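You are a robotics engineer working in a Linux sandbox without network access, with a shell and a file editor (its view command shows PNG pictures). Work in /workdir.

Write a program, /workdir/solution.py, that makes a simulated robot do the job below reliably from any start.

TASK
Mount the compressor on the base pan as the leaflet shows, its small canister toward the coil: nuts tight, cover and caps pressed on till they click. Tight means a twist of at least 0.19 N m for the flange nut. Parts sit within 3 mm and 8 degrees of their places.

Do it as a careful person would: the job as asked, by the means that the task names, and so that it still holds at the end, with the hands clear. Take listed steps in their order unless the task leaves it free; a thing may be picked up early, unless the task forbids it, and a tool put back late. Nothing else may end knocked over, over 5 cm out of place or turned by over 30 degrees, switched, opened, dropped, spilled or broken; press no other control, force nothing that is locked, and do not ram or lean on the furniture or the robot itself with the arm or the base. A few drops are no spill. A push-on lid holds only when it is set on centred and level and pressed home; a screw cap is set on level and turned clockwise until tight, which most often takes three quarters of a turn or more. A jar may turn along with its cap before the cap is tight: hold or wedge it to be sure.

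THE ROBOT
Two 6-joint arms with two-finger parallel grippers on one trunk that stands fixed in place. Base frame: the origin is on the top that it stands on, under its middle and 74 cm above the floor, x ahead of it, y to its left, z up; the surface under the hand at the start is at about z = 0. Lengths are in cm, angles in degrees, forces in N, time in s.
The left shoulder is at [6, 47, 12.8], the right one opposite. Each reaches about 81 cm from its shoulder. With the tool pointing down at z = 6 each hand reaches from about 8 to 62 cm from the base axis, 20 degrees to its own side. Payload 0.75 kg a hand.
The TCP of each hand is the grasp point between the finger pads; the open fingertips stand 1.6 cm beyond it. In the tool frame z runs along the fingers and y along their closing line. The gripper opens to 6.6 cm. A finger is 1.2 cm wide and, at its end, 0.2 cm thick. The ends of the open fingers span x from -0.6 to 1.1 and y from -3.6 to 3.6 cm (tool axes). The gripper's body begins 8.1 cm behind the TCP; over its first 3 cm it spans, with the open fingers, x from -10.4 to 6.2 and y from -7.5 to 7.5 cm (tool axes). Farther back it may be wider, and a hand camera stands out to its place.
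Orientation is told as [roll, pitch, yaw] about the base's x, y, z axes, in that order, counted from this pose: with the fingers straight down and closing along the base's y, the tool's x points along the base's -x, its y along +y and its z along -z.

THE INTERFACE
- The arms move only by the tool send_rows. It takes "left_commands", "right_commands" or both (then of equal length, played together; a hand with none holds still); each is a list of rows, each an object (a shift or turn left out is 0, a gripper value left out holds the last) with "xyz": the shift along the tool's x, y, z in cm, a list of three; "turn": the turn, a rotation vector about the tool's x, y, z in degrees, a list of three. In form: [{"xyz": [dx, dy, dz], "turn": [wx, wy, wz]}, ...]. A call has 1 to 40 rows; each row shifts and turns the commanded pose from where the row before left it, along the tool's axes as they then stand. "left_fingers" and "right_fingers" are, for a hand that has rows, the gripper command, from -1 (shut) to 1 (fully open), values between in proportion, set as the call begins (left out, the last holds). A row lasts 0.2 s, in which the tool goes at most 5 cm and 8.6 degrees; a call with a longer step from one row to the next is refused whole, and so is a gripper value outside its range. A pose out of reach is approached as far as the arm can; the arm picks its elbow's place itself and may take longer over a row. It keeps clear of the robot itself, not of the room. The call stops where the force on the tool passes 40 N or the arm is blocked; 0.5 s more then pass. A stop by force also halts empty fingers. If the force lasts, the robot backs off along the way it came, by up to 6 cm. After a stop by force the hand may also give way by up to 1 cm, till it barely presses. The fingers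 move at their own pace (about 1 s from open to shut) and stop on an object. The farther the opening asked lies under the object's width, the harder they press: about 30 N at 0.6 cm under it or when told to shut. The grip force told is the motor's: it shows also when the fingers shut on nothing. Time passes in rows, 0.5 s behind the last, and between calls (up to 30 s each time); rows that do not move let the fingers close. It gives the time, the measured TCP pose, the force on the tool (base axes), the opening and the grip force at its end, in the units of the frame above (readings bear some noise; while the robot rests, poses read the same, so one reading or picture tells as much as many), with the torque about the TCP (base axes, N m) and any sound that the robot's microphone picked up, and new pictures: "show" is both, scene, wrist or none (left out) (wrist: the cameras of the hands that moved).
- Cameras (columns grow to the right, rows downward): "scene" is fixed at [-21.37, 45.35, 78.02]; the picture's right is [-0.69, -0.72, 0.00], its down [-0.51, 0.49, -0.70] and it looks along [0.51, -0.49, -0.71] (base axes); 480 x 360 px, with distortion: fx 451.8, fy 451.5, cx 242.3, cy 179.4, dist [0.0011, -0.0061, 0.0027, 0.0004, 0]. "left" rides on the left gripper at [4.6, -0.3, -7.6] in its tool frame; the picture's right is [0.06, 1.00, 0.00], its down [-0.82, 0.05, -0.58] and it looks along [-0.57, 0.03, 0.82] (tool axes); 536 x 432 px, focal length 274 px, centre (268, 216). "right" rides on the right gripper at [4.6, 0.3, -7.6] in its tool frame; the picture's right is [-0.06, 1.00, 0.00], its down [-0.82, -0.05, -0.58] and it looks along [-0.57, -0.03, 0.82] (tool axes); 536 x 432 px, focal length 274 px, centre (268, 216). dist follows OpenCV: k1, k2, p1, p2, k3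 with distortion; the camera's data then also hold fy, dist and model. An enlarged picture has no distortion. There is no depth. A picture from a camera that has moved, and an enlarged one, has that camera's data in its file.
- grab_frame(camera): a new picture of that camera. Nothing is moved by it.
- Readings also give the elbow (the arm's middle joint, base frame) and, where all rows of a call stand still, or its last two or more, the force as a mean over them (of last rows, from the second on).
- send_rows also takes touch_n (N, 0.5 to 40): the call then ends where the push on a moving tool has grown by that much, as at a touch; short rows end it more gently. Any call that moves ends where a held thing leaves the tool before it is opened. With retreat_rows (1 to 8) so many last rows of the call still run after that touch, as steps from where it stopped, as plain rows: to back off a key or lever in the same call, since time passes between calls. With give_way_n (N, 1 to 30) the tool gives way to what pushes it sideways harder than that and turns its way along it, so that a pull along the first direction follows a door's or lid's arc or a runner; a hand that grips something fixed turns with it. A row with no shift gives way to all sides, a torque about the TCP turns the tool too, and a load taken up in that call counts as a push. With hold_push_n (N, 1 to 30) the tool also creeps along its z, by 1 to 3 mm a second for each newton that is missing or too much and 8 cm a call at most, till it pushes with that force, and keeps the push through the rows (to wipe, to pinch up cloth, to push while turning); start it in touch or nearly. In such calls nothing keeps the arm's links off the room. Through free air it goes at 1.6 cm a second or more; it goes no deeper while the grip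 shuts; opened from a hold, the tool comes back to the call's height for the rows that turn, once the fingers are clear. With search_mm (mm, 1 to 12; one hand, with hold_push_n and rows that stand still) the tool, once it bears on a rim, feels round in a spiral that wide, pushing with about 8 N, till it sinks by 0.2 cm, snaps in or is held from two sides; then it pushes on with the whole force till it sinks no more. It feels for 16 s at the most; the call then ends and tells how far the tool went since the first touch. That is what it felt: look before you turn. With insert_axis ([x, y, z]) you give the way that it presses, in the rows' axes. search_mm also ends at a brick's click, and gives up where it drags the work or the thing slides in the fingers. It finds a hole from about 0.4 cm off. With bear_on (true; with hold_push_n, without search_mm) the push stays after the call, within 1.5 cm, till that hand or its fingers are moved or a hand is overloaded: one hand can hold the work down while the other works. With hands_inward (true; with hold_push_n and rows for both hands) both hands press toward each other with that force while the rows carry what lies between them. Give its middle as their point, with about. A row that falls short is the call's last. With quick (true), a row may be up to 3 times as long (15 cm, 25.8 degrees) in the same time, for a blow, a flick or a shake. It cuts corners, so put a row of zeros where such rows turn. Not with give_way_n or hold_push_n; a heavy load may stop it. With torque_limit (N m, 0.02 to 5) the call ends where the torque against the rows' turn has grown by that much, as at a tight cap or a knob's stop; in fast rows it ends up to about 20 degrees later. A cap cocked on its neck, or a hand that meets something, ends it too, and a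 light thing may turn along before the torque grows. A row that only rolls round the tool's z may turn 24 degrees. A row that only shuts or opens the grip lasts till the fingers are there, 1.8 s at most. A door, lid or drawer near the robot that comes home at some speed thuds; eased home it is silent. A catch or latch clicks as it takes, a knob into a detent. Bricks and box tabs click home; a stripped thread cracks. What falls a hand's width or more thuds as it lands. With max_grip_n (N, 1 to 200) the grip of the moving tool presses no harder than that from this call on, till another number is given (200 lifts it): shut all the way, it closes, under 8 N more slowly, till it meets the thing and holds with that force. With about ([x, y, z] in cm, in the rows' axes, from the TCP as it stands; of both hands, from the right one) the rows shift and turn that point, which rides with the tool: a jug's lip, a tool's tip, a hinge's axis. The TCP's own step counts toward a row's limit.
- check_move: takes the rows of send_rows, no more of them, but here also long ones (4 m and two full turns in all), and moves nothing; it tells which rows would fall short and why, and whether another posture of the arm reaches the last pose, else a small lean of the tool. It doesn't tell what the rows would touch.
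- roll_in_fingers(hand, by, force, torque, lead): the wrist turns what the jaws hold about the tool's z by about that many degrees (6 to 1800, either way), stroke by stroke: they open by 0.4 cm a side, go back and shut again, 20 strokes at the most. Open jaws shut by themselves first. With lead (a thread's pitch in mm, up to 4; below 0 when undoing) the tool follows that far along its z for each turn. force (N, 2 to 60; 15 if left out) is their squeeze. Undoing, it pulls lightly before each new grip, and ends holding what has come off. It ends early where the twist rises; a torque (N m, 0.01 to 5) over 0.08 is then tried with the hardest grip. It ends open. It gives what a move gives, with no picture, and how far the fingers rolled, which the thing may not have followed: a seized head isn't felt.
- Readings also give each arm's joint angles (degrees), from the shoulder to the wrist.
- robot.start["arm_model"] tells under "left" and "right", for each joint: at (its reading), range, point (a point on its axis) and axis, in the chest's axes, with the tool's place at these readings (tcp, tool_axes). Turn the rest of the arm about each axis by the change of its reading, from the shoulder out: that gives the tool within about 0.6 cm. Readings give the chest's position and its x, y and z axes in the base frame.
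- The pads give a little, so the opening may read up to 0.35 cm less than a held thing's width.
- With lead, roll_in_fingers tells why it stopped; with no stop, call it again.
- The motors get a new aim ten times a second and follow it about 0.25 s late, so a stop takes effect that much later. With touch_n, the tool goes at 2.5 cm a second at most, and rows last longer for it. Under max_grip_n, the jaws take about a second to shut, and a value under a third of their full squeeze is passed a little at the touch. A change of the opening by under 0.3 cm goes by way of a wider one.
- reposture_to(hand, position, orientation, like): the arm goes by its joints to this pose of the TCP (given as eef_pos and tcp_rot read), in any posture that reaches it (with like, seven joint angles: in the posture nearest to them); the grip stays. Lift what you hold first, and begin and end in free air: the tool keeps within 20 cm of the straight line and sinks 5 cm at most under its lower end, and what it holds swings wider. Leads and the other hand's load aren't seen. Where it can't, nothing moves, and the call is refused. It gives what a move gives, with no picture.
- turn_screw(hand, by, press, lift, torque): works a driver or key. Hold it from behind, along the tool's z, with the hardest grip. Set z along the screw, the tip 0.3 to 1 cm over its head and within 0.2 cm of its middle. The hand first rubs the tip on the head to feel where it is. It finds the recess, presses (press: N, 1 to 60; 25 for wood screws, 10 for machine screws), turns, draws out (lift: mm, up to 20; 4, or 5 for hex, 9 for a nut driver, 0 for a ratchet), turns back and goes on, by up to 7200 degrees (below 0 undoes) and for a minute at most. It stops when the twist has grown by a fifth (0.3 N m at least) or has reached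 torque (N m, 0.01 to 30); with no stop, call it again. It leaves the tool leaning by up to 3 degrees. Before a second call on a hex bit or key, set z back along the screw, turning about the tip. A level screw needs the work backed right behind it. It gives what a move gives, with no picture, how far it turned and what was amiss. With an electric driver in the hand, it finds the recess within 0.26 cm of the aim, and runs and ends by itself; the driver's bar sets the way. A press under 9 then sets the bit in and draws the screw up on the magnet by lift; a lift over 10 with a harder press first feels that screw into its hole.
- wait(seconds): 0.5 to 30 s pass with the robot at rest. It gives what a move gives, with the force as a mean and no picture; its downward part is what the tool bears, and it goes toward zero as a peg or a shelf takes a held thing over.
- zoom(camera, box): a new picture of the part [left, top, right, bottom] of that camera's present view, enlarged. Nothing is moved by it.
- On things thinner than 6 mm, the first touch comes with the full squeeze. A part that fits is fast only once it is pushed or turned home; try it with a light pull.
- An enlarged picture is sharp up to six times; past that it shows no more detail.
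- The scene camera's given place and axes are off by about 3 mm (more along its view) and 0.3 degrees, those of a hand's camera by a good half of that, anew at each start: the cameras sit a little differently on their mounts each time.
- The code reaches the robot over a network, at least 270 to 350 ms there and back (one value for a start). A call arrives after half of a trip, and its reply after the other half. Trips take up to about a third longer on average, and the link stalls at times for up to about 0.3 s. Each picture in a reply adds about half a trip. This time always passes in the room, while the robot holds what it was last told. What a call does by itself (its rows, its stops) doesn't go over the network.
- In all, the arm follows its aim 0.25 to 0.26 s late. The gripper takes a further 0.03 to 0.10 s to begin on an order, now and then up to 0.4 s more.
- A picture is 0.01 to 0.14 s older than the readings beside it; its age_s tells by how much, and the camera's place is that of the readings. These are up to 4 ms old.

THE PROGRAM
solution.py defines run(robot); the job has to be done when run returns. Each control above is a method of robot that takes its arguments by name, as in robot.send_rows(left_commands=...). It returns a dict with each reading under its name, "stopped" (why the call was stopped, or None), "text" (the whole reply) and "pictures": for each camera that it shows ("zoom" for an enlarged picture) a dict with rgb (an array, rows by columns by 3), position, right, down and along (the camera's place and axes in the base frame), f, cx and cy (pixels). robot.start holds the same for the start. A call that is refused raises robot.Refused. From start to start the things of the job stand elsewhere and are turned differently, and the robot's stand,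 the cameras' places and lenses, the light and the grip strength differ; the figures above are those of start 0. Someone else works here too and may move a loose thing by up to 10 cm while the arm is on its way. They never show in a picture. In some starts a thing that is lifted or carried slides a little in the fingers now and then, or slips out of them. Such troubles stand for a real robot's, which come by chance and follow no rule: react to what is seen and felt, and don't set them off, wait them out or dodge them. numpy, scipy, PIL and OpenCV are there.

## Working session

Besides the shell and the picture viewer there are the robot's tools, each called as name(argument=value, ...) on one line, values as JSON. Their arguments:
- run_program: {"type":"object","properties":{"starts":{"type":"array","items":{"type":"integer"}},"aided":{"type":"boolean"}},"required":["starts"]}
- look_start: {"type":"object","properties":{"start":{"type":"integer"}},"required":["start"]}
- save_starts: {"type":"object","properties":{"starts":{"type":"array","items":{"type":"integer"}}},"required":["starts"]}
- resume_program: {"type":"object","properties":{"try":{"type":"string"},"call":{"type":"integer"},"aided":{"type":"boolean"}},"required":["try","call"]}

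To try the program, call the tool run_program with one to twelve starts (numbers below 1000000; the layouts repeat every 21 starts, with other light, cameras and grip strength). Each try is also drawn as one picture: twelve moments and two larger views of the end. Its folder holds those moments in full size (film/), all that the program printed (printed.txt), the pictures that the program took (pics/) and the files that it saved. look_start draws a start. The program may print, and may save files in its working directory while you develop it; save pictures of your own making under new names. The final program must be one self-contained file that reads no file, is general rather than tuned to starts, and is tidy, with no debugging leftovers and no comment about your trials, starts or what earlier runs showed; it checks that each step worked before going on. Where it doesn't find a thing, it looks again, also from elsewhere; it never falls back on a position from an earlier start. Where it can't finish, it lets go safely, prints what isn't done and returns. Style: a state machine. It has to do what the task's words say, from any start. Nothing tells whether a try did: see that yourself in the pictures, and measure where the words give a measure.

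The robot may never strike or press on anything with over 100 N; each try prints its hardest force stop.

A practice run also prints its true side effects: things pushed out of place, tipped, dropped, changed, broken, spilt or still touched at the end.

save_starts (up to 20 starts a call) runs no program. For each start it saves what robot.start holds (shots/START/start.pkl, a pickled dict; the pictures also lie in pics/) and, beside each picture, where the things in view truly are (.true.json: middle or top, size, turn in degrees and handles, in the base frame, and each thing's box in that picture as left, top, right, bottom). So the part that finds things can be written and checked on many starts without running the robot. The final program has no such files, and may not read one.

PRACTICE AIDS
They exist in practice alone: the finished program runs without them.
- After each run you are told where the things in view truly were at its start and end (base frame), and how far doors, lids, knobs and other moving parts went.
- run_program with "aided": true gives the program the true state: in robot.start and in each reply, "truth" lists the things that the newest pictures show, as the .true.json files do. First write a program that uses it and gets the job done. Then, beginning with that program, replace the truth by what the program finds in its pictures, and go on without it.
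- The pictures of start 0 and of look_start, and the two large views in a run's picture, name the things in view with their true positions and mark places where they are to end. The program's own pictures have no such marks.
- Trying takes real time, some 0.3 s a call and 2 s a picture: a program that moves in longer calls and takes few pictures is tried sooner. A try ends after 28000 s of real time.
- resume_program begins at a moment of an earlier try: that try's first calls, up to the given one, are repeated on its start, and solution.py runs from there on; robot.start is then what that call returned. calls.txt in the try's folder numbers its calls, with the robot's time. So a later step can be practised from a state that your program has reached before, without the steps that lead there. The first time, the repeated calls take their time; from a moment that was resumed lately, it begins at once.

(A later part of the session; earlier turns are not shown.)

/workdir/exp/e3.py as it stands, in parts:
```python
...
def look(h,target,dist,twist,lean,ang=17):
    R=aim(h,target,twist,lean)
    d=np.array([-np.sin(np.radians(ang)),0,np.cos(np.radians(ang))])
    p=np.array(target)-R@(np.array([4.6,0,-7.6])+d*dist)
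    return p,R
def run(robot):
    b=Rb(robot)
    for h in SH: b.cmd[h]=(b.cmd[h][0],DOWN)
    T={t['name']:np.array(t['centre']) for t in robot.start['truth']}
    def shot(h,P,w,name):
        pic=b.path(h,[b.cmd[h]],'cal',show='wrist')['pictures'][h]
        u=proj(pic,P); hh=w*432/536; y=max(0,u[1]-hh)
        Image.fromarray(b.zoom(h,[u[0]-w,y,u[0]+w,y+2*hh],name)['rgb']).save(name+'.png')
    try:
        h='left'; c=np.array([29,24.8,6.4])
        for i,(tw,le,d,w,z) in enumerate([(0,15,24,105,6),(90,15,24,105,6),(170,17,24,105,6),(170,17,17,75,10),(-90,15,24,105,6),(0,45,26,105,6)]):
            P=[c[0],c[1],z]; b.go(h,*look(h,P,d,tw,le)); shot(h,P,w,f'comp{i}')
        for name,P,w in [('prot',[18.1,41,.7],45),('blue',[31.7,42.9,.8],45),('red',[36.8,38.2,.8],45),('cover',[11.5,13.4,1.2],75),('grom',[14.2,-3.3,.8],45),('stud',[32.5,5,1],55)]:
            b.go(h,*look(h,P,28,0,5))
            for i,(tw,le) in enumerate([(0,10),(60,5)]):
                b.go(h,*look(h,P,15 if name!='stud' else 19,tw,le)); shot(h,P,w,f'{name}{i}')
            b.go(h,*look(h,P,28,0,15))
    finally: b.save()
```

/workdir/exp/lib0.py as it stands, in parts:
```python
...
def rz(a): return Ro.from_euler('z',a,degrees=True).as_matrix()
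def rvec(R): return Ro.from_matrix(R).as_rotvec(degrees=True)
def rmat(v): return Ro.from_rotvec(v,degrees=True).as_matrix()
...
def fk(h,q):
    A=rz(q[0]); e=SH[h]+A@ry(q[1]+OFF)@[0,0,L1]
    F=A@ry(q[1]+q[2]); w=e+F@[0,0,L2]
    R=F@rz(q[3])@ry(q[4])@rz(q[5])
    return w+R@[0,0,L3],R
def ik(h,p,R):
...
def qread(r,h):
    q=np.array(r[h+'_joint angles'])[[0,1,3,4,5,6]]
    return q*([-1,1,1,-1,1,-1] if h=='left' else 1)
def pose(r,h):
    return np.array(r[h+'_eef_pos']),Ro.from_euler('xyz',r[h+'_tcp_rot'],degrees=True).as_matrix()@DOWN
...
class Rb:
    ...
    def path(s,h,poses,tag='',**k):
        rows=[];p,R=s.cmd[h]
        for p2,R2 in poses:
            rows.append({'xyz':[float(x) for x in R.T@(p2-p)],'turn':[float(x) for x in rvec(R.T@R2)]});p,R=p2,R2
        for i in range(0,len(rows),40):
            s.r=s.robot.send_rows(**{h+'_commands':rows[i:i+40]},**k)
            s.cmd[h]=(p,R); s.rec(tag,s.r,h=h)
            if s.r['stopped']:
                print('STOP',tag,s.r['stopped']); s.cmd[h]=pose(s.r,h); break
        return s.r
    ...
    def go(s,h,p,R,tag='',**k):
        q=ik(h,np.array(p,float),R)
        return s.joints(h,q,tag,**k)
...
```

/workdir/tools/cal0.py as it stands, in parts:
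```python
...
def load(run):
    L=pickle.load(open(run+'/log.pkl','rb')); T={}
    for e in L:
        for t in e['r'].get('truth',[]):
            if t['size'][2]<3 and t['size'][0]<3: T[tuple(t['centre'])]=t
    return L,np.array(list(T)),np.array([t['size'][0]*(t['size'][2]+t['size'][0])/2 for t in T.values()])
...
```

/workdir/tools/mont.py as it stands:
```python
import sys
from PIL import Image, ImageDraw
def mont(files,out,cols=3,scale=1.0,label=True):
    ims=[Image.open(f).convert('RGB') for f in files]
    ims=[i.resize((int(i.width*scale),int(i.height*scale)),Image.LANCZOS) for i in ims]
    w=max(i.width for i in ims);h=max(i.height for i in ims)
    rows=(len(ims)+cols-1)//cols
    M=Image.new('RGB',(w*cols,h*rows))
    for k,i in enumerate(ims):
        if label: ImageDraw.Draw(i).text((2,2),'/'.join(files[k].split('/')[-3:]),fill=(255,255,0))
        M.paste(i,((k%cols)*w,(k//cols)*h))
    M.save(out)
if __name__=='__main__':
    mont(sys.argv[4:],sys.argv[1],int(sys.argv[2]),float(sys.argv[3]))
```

```bash
cd /workdir; sed -i 's/b.go(h,\*look(h,P,28,0,15))/b.go(h,*look(h,P,28,0,0))/; s/b.go(h,\*look(h,P,28,0,5))/b.go(h,*look(h,P,28,0,0))/' exp/e3.py; cat exp/lib0.py exp/e3.py > solution.py
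```

```text
(no output)
```

run_program(starts=[8], aided=true)

```text
start 8: the program crashed; ended at 47 s after 30 calls; force stops 0; side effects: none; picture: runs/006_start8/film.png
truly, at the start (base frame, cm): compressor middle [29.0, 24.8, 6.4], turned -174.0 degrees; rubber grommet middle [14.2, -3.3, 0.8], turned -8.0 degrees; rubber grommet middle [13.5, -29.0, 0.8], turned 123.0 degrees; rubber grommet middle [9.4, -18.3, 0.8], turned -144.0 degrees; overload protector middle [18.1, 41.0, 0.7], turned 86.0 degrees; flange nut middle [30.8, -20.0, 0.5], turned -156.0 degrees; flange nut middle [30.9, -33.8, 0.5], turned -163.0 degrees; flange nut middle [17.3, -17.1, 0.5], turned 56.0 degrees; terminal cover middle [11.5, 13.4, 1.2], turned -146.0 degrees; red pipe cap middle [36.8, 38.2, 0.8], turned -4.0 degrees; blue pipe cap middle [31.7, 42.9, 0.8], turned 107.0 degrees; nut driver middle [33.0, -39.0, 9.3], turned -90.0 degrees; base pan middle [31.0, 0.0, 3.9], turned -90.0 degrees; leaflet middle [61.0, -10.7, 13.3], turned -81.0 degrees
truly, at the end (base frame, cm): compressor middle [22.5, 18.2, 6.4], turned -162.0 degrees; rubber grommet middle [14.2, -3.3, 0.8], turned -8.0 degrees; rubber grommet middle [13.5, -29.0, 0.8], turned 123.0 degrees; rubber grommet middle [9.4, -18.3, 0.8], turned -144.0 degrees; overload protector middle [18.1, 41.0, 0.7], turned 86.0 degrees; flange nut middle [30.8, -20.0, 0.5], turned -156.0 degrees; flange nut middle [17.3, -17.1, 0.5], turned 56.0 degrees; terminal cover middle [11.5, 13.4, 1.2], turned -146.0 degrees; blue pipe cap middle [31.7, 42.9, 0.8], turned 107.0 degrees; nut driver middle [33.0, -39.0, 9.3], turned -90.0 degrees; leaflet middle [61.0, -10.7, 13.3], turned -81.0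 degrees
Traceback (most recent call last):
  File "solution.py", line 95, in run
    b.go(h,*look(h,P,15 if name!='stud' else 19,tw,le)); shot(h,P,w,f'{name}{i}')
                                                         ~~~~^^^^^^^^^^^^^^^^^^^^
  File "solution.py", line 87, in shot
    Image.fromarray(b.zoom(h,[u[0]-w,y,u[0]+w,y+2*hh],name)['rgb']).save(name+'.png')
                    ~~~~~~^^^^^^^^^^^^^^^^^^^^^^^^^^^^^^^^^
  File "solution.py", line 70, in zoom
    r=s.robot.zoom(camera=c,box=[int(b) for b in box]); s.rec(tag,r,cam=c); return r['pictures']['zoom']
Refused: -44 is not a number from 0 to 536
```

```bash
cd /workdir; R=$(ls -d runs/006*); python3 tools/mont.py tmp/m.png 3 1.2 $R/comp?.png; python3 tools/mont.py tmp/m2.png 4 .85 $R/{prot,blue,red,cover,grom,stud}?.png
```

```text
Traceback (most recent call last):
  File "/workdir/tools/mont.py", line 14, in <module>
    mont(sys.argv[4:],sys.argv[1],int(sys.argv[2]),float(sys.argv[3]))
    ~~~~^^^^^^^^^^^^^^^^^^^^^^^^^^^^^^^^^^^^^^^^^^^^^^^^^^^^^^^^^^^^^^
  File "/workdir/tools/mont.py", line 4, in mont
    ims=[Image.open(f).convert('RGB') for f in files]
         ~~~~~~~~~~^^^
FileNotFoundError: [Errno 2] No such file or directory: 'runs/006_start8/blue?.png'
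```

View /workdir/tmp/m.png

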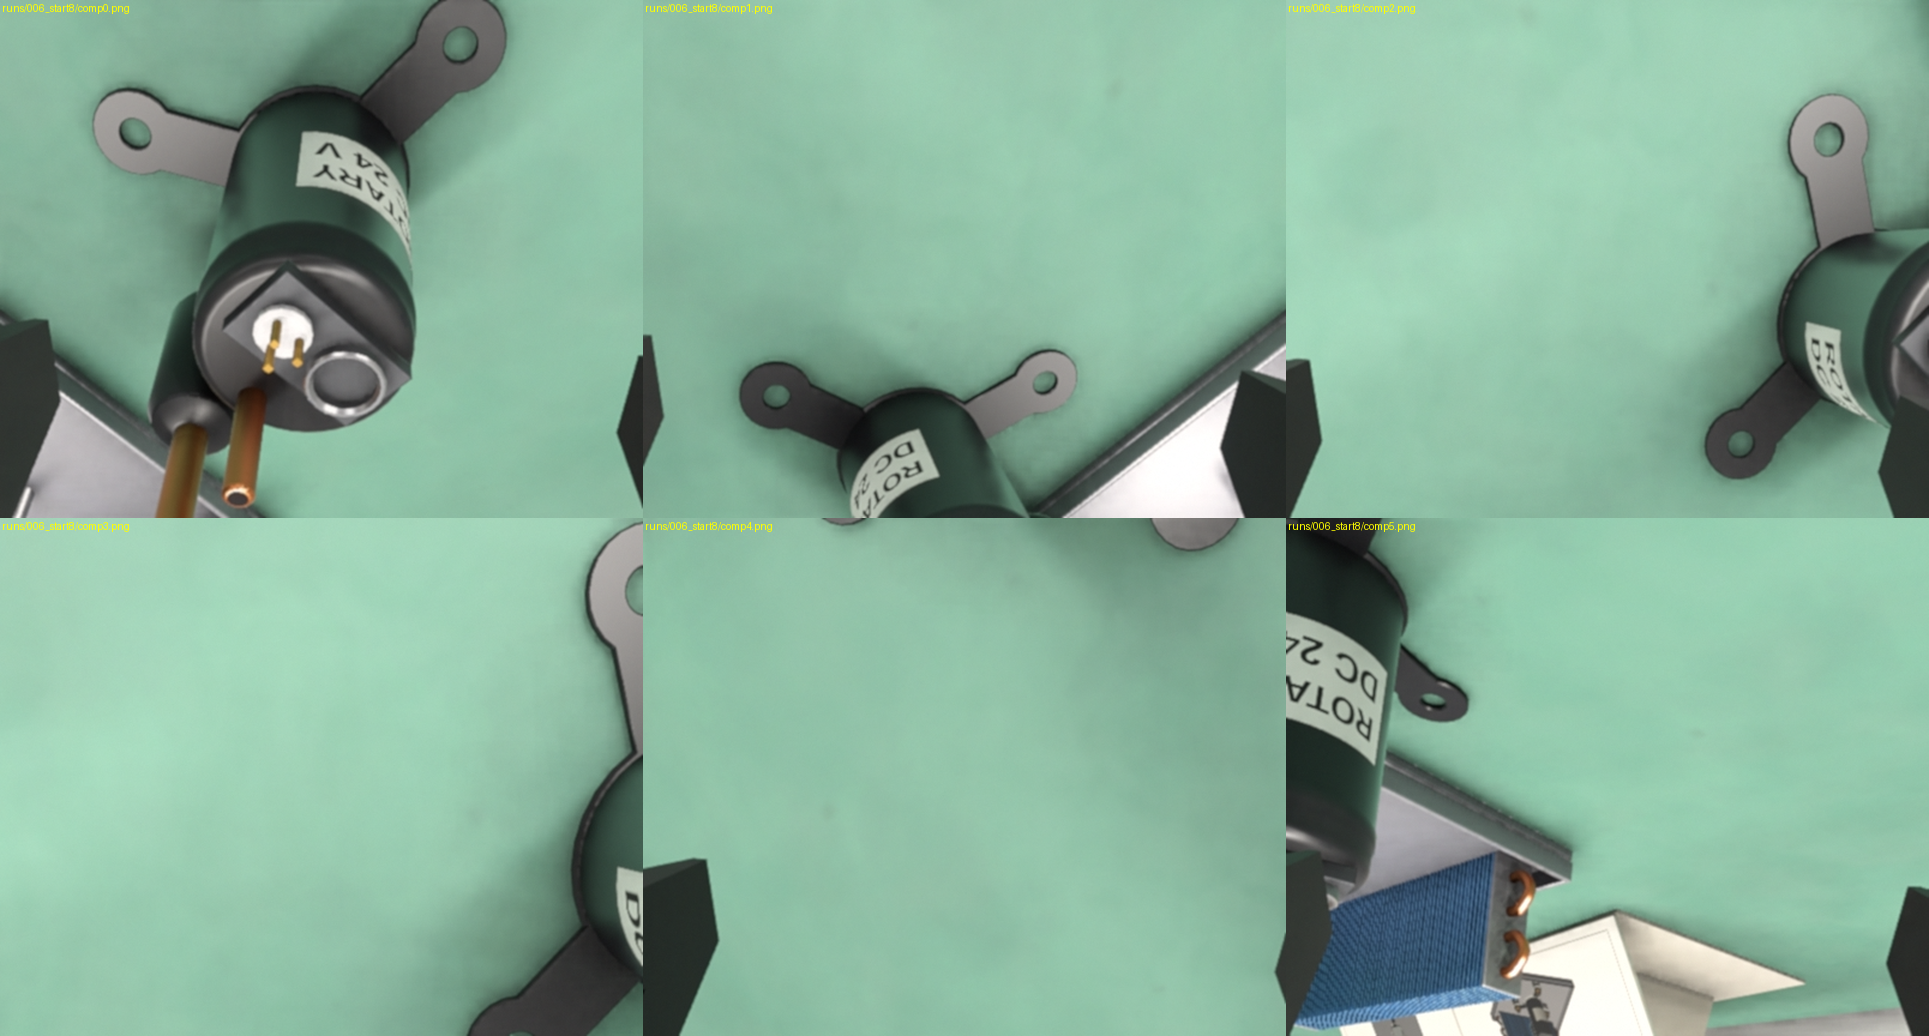

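View /workdir/tmp/m2.png

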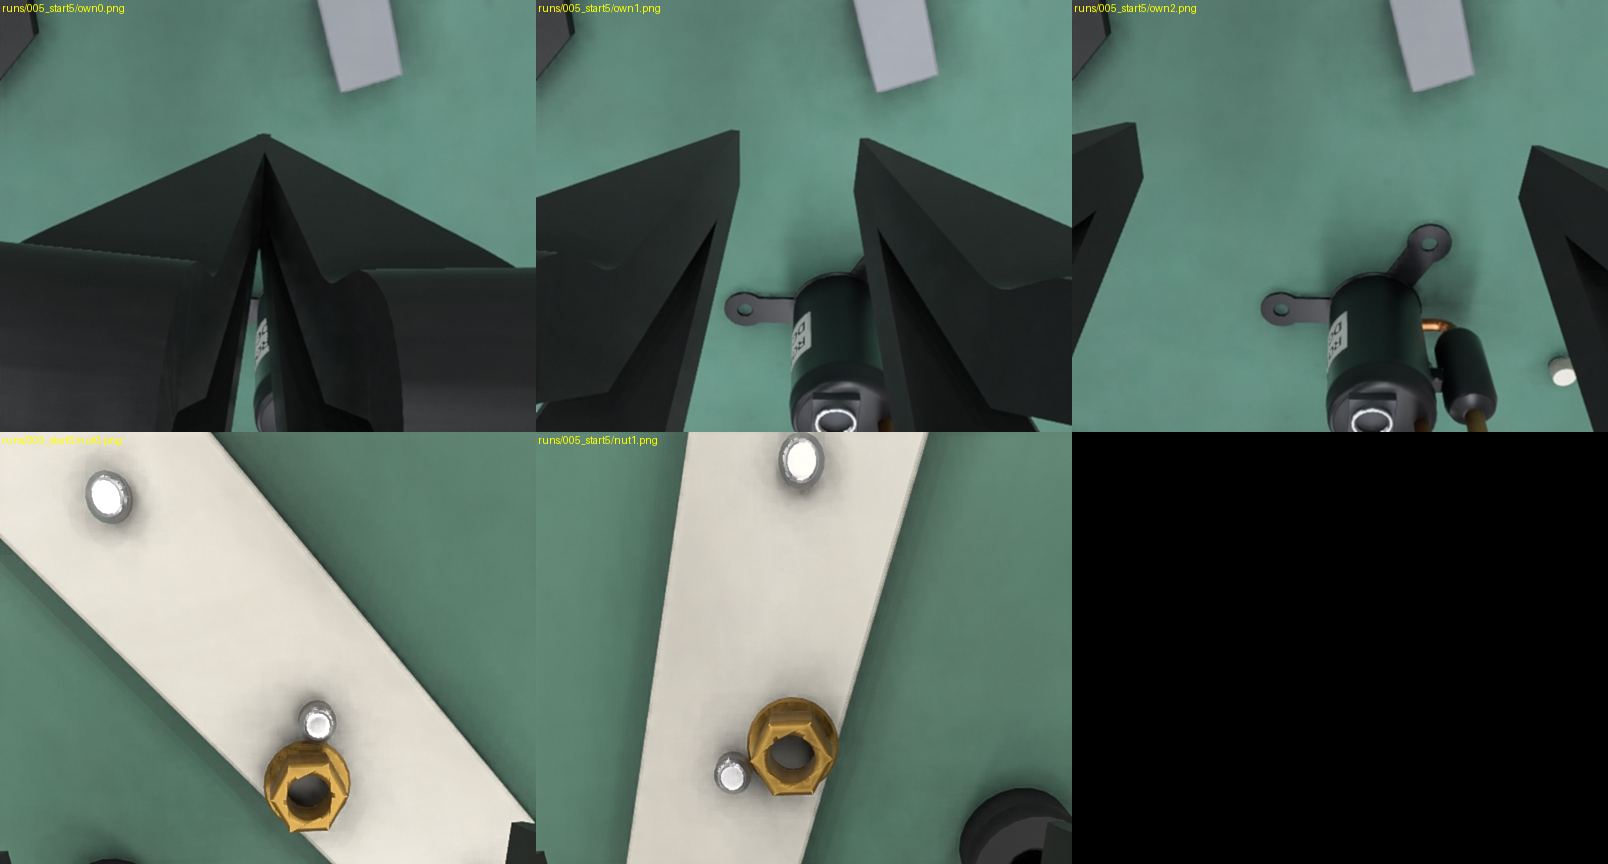

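```bash
cd /workdir; python3 - <<'E'
import sys; sys.path.insert(0,'exp')
from lib0 import *
np.set_printoptions(suppress=True,precision=2,linewidth=170)
L=pickle.load(open('runs/006_start8/log.pkl','rb'))
for e in L[-7:]:
    if 'left_eef_pos' in e['r']:
        print(e['tag'],e['cmd']['left'][0],ik('left',*e['cmd']['left']),e['r']['left_eef_pos'],qread(e['r'],'left'),[l for l in e['r']['text'].split('\n') if not l.startswith(('left_','right_','chest','time'))])
E
```

```text
 [17.59 41.05  7.43] [-27.32 -44.03 155.99   0.09  63.05  59.02] [16.9, 41.79, 8.93] [-25.3 -52.  156.1  -0.2  67.4   1.2] ["left hand out of reach, approached as far as the arm can: row 1 (row 1: the arm would meet the robot's body; short by 0.1 cm and 8.0 degrees)", "left joints allow a turn about the tool's z of: [0.0, -10.0]"]
cal [17.59 41.05  7.43] [-27.32 -44.03 155.99   0.09  63.05  59.02] [16.89, 41.79, 8.91] [-25.3 -52.  156.1  -0.2  67.4   1.2] ["left joints allow a turn about the tool's z of: [0.0, -10.0]"]
 [14.89 42.59 19.88] [-26.38 -51.75 134.55  -0.    97.2    0.  ] [13.54, 41.78, 20.95] [-25.6 -57.4 134.4  -4.2  97.6 -59.5] ["left joints allow a turn about the tool's z of: [230.0, -110.0]"]
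 [28.16 43.47 19.98] [ -9.06 -25.41 120.24  -0.    85.17  -0.  ] [19.19, 53.07, 20.09] [ 35.2 -40.8 129.9  -7.6  92.7 -15.5] ["left joints allow a turn about the tool's z of: [190.0, -160.0]"]
 [30.75 43.05  7.48] [ -9.06 -18.39 140.65  -0.    47.74   0.  ] [21.81, 53.99, 8.16] [ 28.6 -36.7 151.5  -5.   56.2 -20.3] ["left joints allow a turn about the tool's z of: [190.0, -150.0]"]
cal [30.75 43.05  7.48] [ -9.06 -18.39 140.65  -0.    47.74   0.  ] [21.78, 53.96, 8.11] [ 28.4 -36.7 151.6  -4.8  56.1 -20.5] ["left joints allow a turn about the tool's z of: [190.0, -150.0]"]
```

```bash
cd /workdir; python3 - <<'E'
s=open('exp/lib0.py').read()
s=s.replace("if s.r['stopped']:\n","if s.r['stopped'] or 'out of reach' in s.r['text']:\n")
open('exp/lib0.py','w').write(s)
s=open('exp/e3.py').read()
s=s.replace("h='left'; c=np.array([29,24.8,6.4])","""h='left'; c=np.array([29,24.8,6.4])
        b.go(h,*look(h,c,24,0,15)); b.go(h,*look(h,c,24,90,15)); r=b.go(h,*look(h,c,24,0,15),show='both')
        c=[t['centre'] for t in r['truth'] if t['name']=='compressor'][0]; print(c)""")
s=s.replace("[(0,10),(60,5)]","[(0,10),(60,5) if name!='prot' else (0,0)]").replace("(0,45,26,105,6)","(0,35,26,105,6)")
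open('exp/e3.py','w').write(s)
E
cat exp/lib0.py exp/e3.py > solution.py
```

```text
(no output)
```

run_program(starts=[8], aided=true)

```text
start 8: the program ran to its end; ended at 108 s after 69 calls; force stops 0; side effects: none; picture: runs/007_start8/film.png
truly, at the start (base frame, cm): compressor middle [29.0, 24.8, 6.4], turned -174.0 degrees; rubber grommet middle [14.2, -3.3, 0.8], turned -8.0 degrees; rubber grommet middle [13.5, -29.0, 0.8], turned 123.0 degrees; rubber grommet middle [9.4, -18.3, 0.8], turned -144.0 degrees; overload protector middle [18.1, 41.0, 0.7], turned 86.0 degrees; flange nut middle [30.8, -20.0, 0.5], turned -156.0 degrees; flange nut middle [30.9, -33.8, 0.5], turned -163.0 degrees; flange nut middle [17.3, -17.1, 0.5], turned 56.0 degrees; terminal cover middle [11.5, 13.4, 1.2], turned -146.0 degrees; red pipe cap middle [36.8, 38.2, 0.8], turned -4.0 degrees; blue pipe cap middle [31.7, 42.9, 0.8], turned 107.0 degrees; nut driver middle [33.0, -39.0, 9.3], turned -90.0 degrees; base pan middle [31.0, 0.0, 3.9], turned -90.0 degrees; leaflet middle [61.0, -10.7, 13.3], turned -81.0 degrees
truly, at the end (base frame, cm): compressor middle [29.0, 24.8, 6.4], turned -174.0 degrees; rubber grommet middle [14.2, -3.3, 0.8], turned -8.0 degrees; rubber grommet middle [13.5, -29.0, 0.8], turned 123.0 degrees; rubber grommet middle [9.4, -18.3, 0.8], turned -144.0 degrees; overload protector middle [18.1, 41.0, 0.7], turned 86.0 degrees; flange nut middle [30.8, -20.0, 0.5], turned -156.0 degrees; flange nut middle [30.9, -33.8, 0.5], turned -163.0 degrees; flange nut middle [17.3, -17.1, 0.5], turned 56.0 degrees; terminal cover middle [11.5, 13.4, 1.2], turned -146.0 degrees; blue pipe cap middle [31.7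, 42.9, 0.8], turned 107.0 degrees; nut driver middle [33.0, -39.0, 9.3], turned -90.0 degrees; base pan middle [31.0, 0.0, 3.9], turned -90.0 degrees; leaflet middle [61.0, -10.7, 13.3], turned -81.0 degrees
[29.0, 24.8, 6.4]
```

```bash
cd /workdir; R=$(ls -d runs/007*); python3 tools/mont.py tmp/m.png 3 1.2 $R/comp?.png; python3 tools/mont.py tmp/m2.png 4 .85 $R/{prot,blue,red,cover,grom,stud}?.png
```

```text
(no output)
```

View /workdir/tmp/m.png

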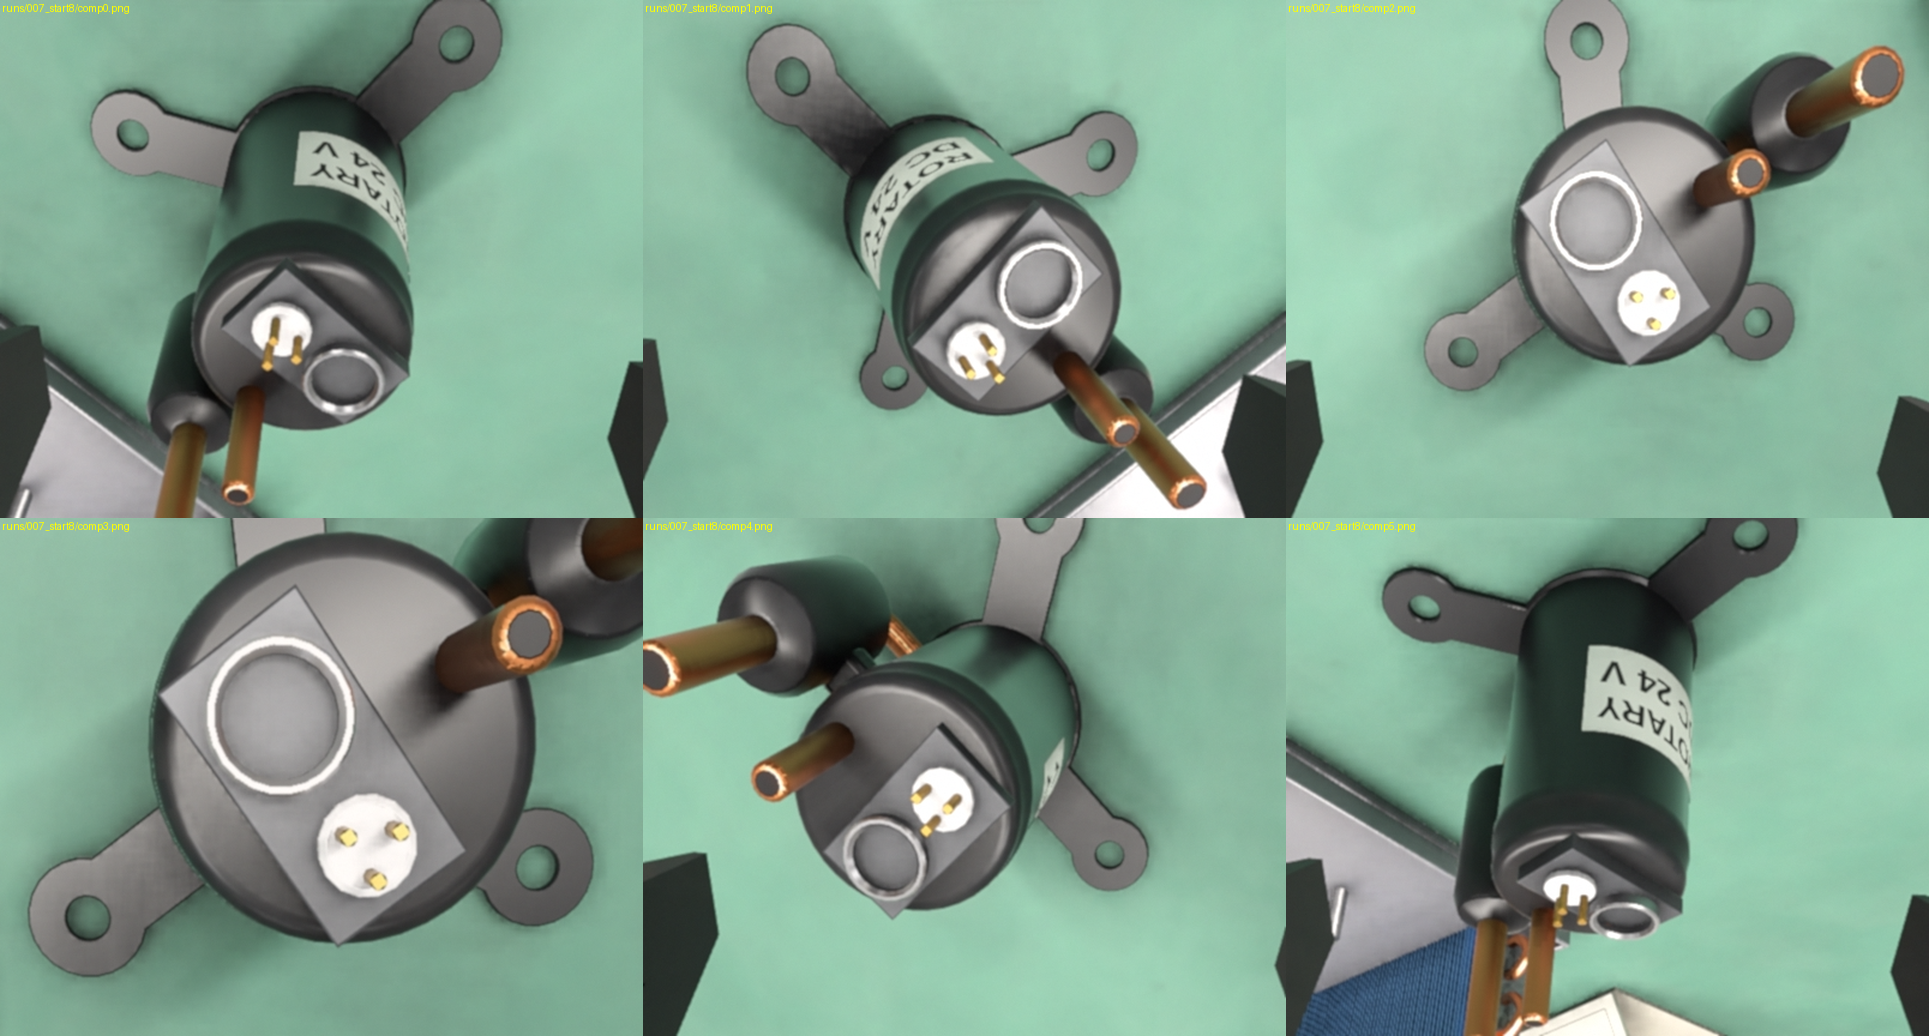

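View /workdir/tmp/m2.png

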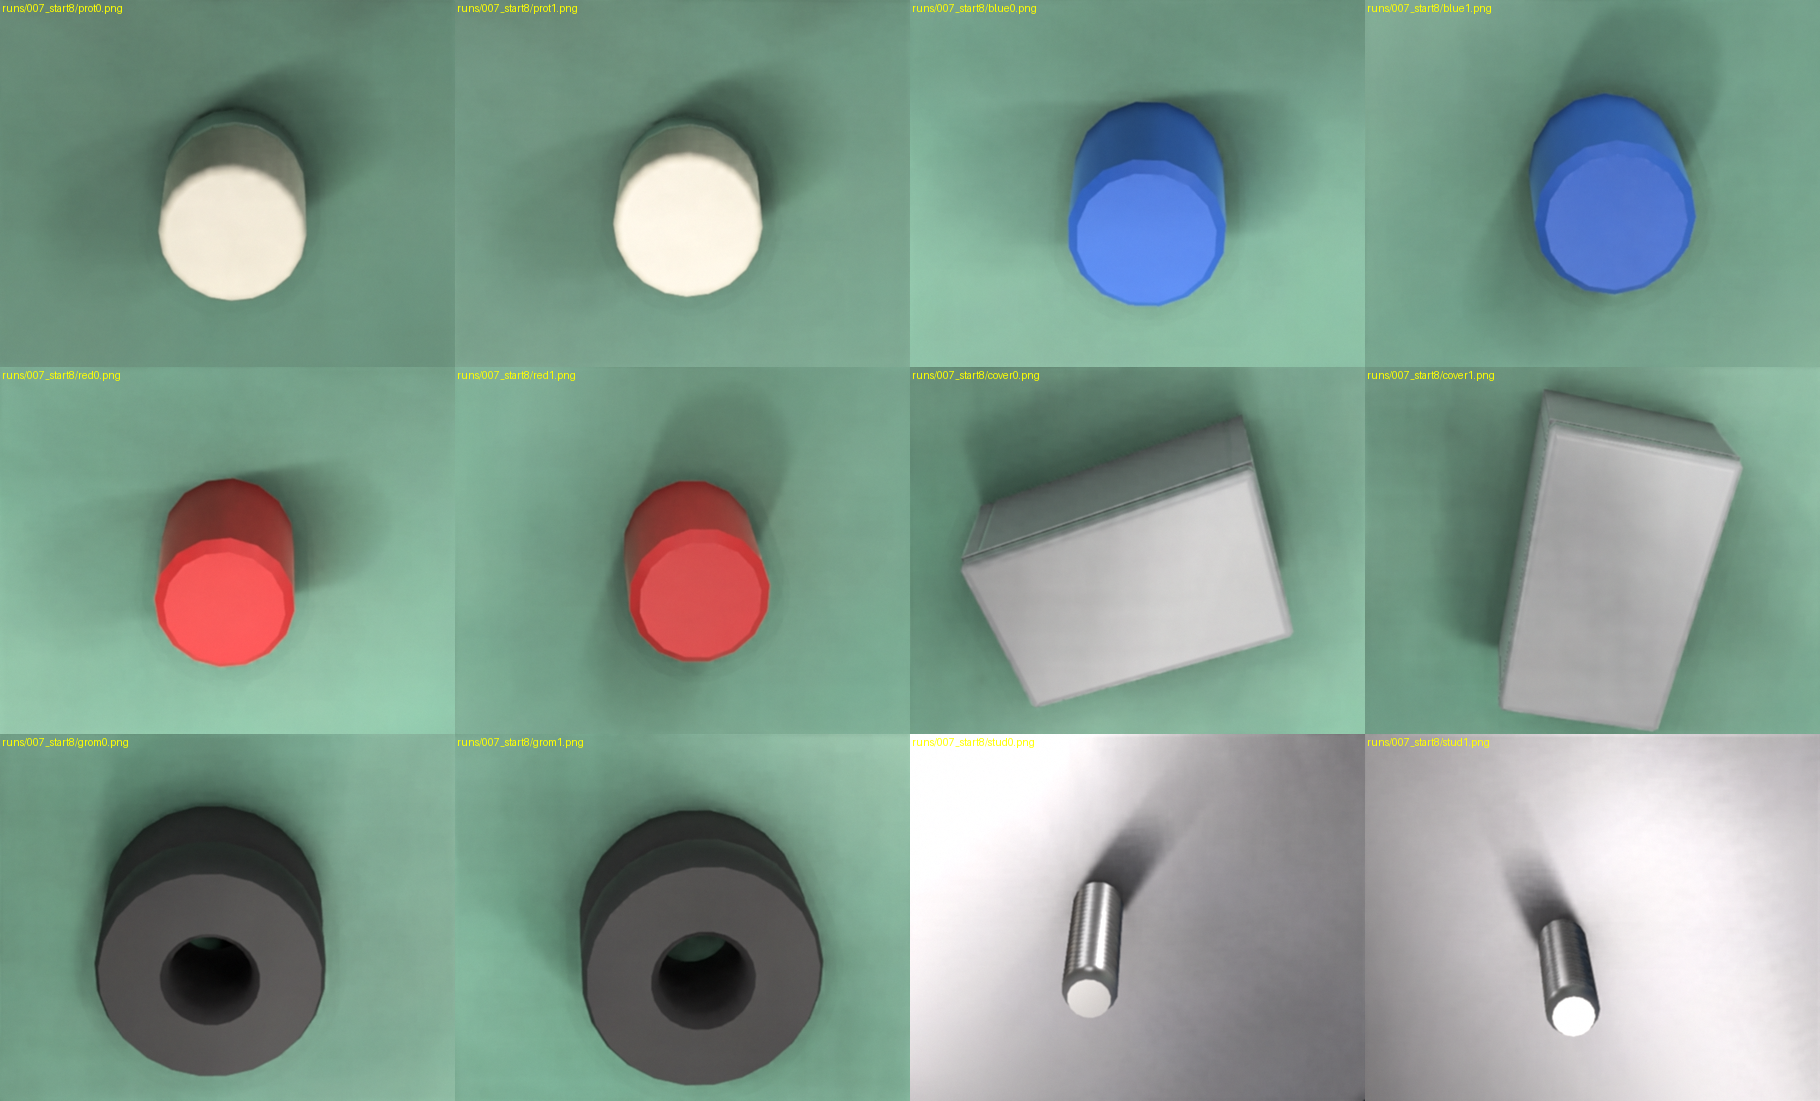

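```bash
cd /workdir; cat > tools/tri.py <<'E'
import sys; sys.path.insert(0,'/workdir/exp')
from lib0 import *
from scipy.optimize import least_squares
np.set_printoptions(suppress=True,precision=3,linewidth=170)
L=pickle.load(open('runs/007_start8/log.pkl','rb'))
E={e['tag']:e for e in L}
O={0:dict(hA=(132,134),hB=(456,43),dl=(287,268),dc=(223,327),rl=(409,376),rc=(345,424),ring=(343,383),disc=(282,332),p1=(238,495)),
1:dict(hB=(793,75),hC=(1100,153),hA=(895,376),rl=(1041,207),rc=(1102,272),dl=(913,343),dc=(978,401),ring=(1041,286),disc=(976,351),p1=(1124,432),p2=(1188,493)),
2:dict(hC=(1586,40),hB=(1463,352),hA=(1757,322),rc=(1606,141),rl=(1521,207),dl=(1630,366),dc=(1709,307),ring=(1596,220),disc=(1649,303),p1=(1749,172),p2=(1879,75)),
3:dict(rc=(295,586),rl=(160,694),dl=(339,945),dc=(465,851),ring=(281,715),disc=(367,846),p1=(529,633),hB=(88,917),hA=(536,867)),
4:dict(hB=(1110,854),dc=(937,727),dl=(1009,807),rl=(892,920),rc=(825,851),ring=(883,860),disc=(942,800),p1=(768,782),p2=(655,669)),
5:dict(hA=(1424,606),hB=(1750,535),dl=(1572,848),dc=(1519,884),rl=(1681,912),ring=(1624,922),disc=(1570,889))}
N=['dl','dc','rl','rc','ring','disc','p1','p2']
X0=np.array([[-2,2,9],[0,2,9],[-2,-2,9],[0,-2,9],[-1,-1,9],[-1,1,9],[2,0,12],[4.5,0,12]],float)
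H=dict(hA=[3,5.196,.2],hB=[-6,0,.2],hC=[3,-5.196,.2])
def f(x):
    X=dict(zip(N,x[:24].reshape(-1,3))); X.update({k:np.array(v)*[x[64],x[64],1] for k,v in H.items()})
    R=rz(x[27]); r=[]
    for i,o in O.items():
        pic=E[f'comp{i}']['r']['pictures']['zoom']; d=x[28+6*i:34+6*i]
        C=np.array([pic['right'],pic['down'],pic['along']]).T
        for k,u in o.items():
            u=(np.array(u)-[643*(i%3),518*(i//3)])/1.2
            v=(R@X[k]+x[24:27]-pic['position']-d[:3])@(rmat(d[3:])@C)
            r+=list(v[:2]/v[2]*pic['f']+[pic['cx'],pic['cy']]-u)
        r+=list(d[:3]/.3)+list(d[3:]/1.5)
    return np.array(r+[(x[64]-1)*1000])
s=least_squares(f,np.r_[X0.ravel(),29,24.3,0,-84,np.zeros(36),1])
print(dict(zip(N,s.x[:24].reshape(-1,3))),s.x[24:28],s.x[28:64].reshape(-1,6),s.x[64],s.fun.std())
print({k:v for k,v in E['comp0']['r']['pictures']['zoom'].items() if k!='rgb'},E['comp0']['r']['text'],E['comp0']['r'].keys())
# camera mount consistency
for e in L:
    if e['tag']=='cal':
        pic=e['r']['pictures']['left']; p,R=pose(e['r'],'left');C=np.array([pic['right'],pic['down'],pic['along']]).T
        print(R.T@(pic['position']-p),rvec(R.T@C),qread(e['r'],'left'))
E
python3 tools/tri.py
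```

```text
{'dl': array([-14.144,   0.915,  -9.115]), 'dc': array([-13.523,   0.999,  -9.435]), 'rl': array([-13.755,  -0.237,  -8.956]), 'rc': array([-13.142,  -0.211,  -9.34 ]), 'ring': array([-13.718,   0.131,  -9.299]), 'disc': array([-13.915,   0.703,  -9.358]), 'p1': array([-14.464,   0.45 , -10.587]), 'p2': array([-13.7  ,   0.442, -11.026])} [  28.369   48.606   39.007 -281.569] [[  3.707  -3.392   0.694 142.023  10.237   4.345]
 [ -5.013  -4.156  -0.862 141.846 -10.64   -9.901]
 [ -5.572   4.488  -3.27  129.371  -7.69  -12.454]
 [ -5.102   5.46   -0.342 128.132  -0.763 -13.38 ]
 [  3.16    7.196  -1.445 125.104   7.981   2.971]
 [  8.82   -9.597   5.225 151.854  16.982  17.224]] 0.9998991016573217 20.113698373887377
{'position': array([19.66, 33.47, 26.8 ]), 'right': array([ 0.652,  0.758, -0.012]), 'down': array([ 0.502, -0.42 ,  0.756]), 'along': array([ 0.568, -0.499, -0.655]), 'f': 698.0, 'cx': 275.7, 'cy': 439.3, 'age_s': 0.034} 2.55 times; it has an f, cx and cy of its own dict_keys(['stopped', 'text', '2.55 times; it has an f, cx and cy of its own', 'truth', 'pictures'])
[ 4.548 -0.304 -7.7  ] [-28.017 -26.414  83.795] [-43.8 -28.8 122.9   0.1  71.9   0.1]
[ 4.59  -0.213 -7.676] [-28.009 -26.497  83.696] [-38.3 -24.4 119.1  -1.5  71.5  96.2]
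[ 4.726 -0.238 -7.657] [-28.09  -26.561  83.787] [-42.6 -22.7 117.3  -0.3  69.7 170.9]
[ 4.683 -0.243 -7.645] [-28.056 -26.559  83.773] [-43.5 -22.1 121.6  -0.2  63.8 170.4]
[ 4.679 -0.338 -7.648] [-28.125 -26.539  83.791] [-49.8 -24.  119.1   1.4  71.6 -95.7]
[ 4.578 -0.311 -7.684] [-28.027 -26.525  83.792] [-44.2 -56.8 144.5   0.1  57.8  -0.2]
[ 4.592 -0.341 -7.653] [-28.155 -26.422  83.783] [-25.4 -51.3 157.7  -0.1  64.1   1.1]
[ 4.595 -0.302 -7.697] [-28.07  -26.376  83.835] [-25.9 -38.1 152.7  -0.   66.3   0.4]
[ 4.623 -0.291 -7.698] [-28.161 -26.438  83.741] [ -8.8 -19.4 139.7  -0.2  50.2   0.6]
[ 4.587 -0.307 -7.689] [-28.122 -26.39   83.75 ] [ -8.9 -15.3 136.9   0.2  54.2  59.3]
[ 4.621 -0.303 -7.699] [-28.055 -26.437  83.804] [-15.7  -7.7 129.    0.3  49.2  -0.1]
[ 4.571 -0.286 -7.694] [-27.994 -26.448  83.769] [-15.8  -3.8 125.3  -0.   54.9  59.7]
[ 4.602 -0.274 -7.695] [-28.042 -26.443  83.756] [-80.8  -4.3 124.4   0.2  50.4  -0.4]
[ 4.616 -0.226 -7.69 ] [-27.991 -26.394  83.746] [-81.   -1.  120.9  -0.   56.3  59.4]
[ 4.567 -0.278 -7.67 ] [-27.965 -26.374  83.715] [-80.8  24.9  84.2   0.1  61.7   0.2]
[ 4.59  -0.205 -7.672] [-27.913 -26.481  83.791] [-80.8  29.4  77.9   0.2  69.2  59.2]
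[ 4.578 -0.307 -7.702] [-28.073 -26.424  83.76 ] [-57.8  18.6  88.8  -0.   64.4   0.1]
[ 4.599 -0.248 -7.676] [-27.951 -26.429  83.693] [-57.   23.   80.3   0.1  73.1  60.8]
```

```bash
cd /workdir; sed -i 's/\],float)$/],float)*[1,-1,1]/; s/hA=\[3,5.196/hA=[3,-5.196/; s/hC=\[3,-5.196/hC=[3,5.196/' tools/tri.py; python3 tools/tri.py | head -6; python3 - <<'E'
import sys; sys.path.insert(0,'/workdir/exp')
from lib0 import *
import lib0
from scipy.optimize import least_squares
np.set_printoptions(suppress=True,precision=3,linewidth=170)
for run,h in [('007_start8','left'),('004_start0','left'),('004_start0','right'),('004_start8','right'),('004_start8','left')]:
    L=[e['r'] for e in pickle.load(open(f'runs/{run}/log.pkl','rb')) if e.get('h')==h]
    def f(x):
        r=[]
        lib0.L3=19.97+x[3]
        for e in L:
            p,R=pose(e,h); p1,R1=fk(h,qread(e,h)); r+=list(p1+x[:3]-p)+list(rvec(R1@R.T))
        return np.array(r)
    s=least_squares(f,np.zeros(4)); print(run,h,s.x,s.fun.reshape(-1,6).std(0),s.fun.reshape(-1,6).mean(0))
E
```

```text
{'dl': array([-1.8  , -2.225, 10.06 ]), 'dc': array([ 0.495, -2.224, 10.13 ]), 'rl': array([-1.81 ,  2.034, 10.138]), 'rc': array([ 0.503,  2.043, 10.139]), 'ring': array([-0.633,  0.844, 10.492]), 'disc': array([-0.65, -1.28, 10.41]), 'p1': array([ 1.976, -0.108, 13.301]), 'p2': array([ 4.798, -0.11 , 13.281])} [ 29.148  23.901  -0.39  -85.433] [[-0.041 -0.133  0.001  0.039  0.45   0.222]
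 [ 0.052 -0.015  0.024 -0.501  0.239  0.069]
 [ 0.047 -0.01  -0.016 -0.806  0.408 -0.175]
 [ 0.067  0.    -0.046 -0.885  0.41  -0.094]
 [-0.038 -0.011  0.073 -0.561  0.685  0.034]
 [-0.087  0.169 -0.035 -0.464  0.669  0.077]] 0.999961171522407 0.442989929724503
007_start8 left [-0.022  0.021 -0.041 -0.025] [0.023 0.022 0.034 0.055 0.058 0.058] [ 0.    -0.    -0.     0.024  0.006 -0.041]
004_start0 left [-0.029  0.02  -0.057 -0.058] [0.027 0.02  0.031 0.05  0.051 0.045] [-0.     0.     0.     0.    -0.025 -0.029]
004_start0 right [-0.    -0.028 -0.058 -0.071] [0.022 0.024 0.03  0.057 0.062 0.05 ] [ 0.     0.    -0.    -0.005  0.017  0.06 ]
004_start8 right [-0.015 -0.026 -0.029 -0.029] [0.022 0.023 0.029 0.054 0.051 0.047] [ 0.     0.    -0.     0.007  0.002  0.036]
004_start8 left [-0.023  0.029 -0.01  -0.019] [0.026 0.02  0.023 0.053 0.049 0.045] [ 0.    -0.     0.    -0.006 -0.003 -0.037]
```

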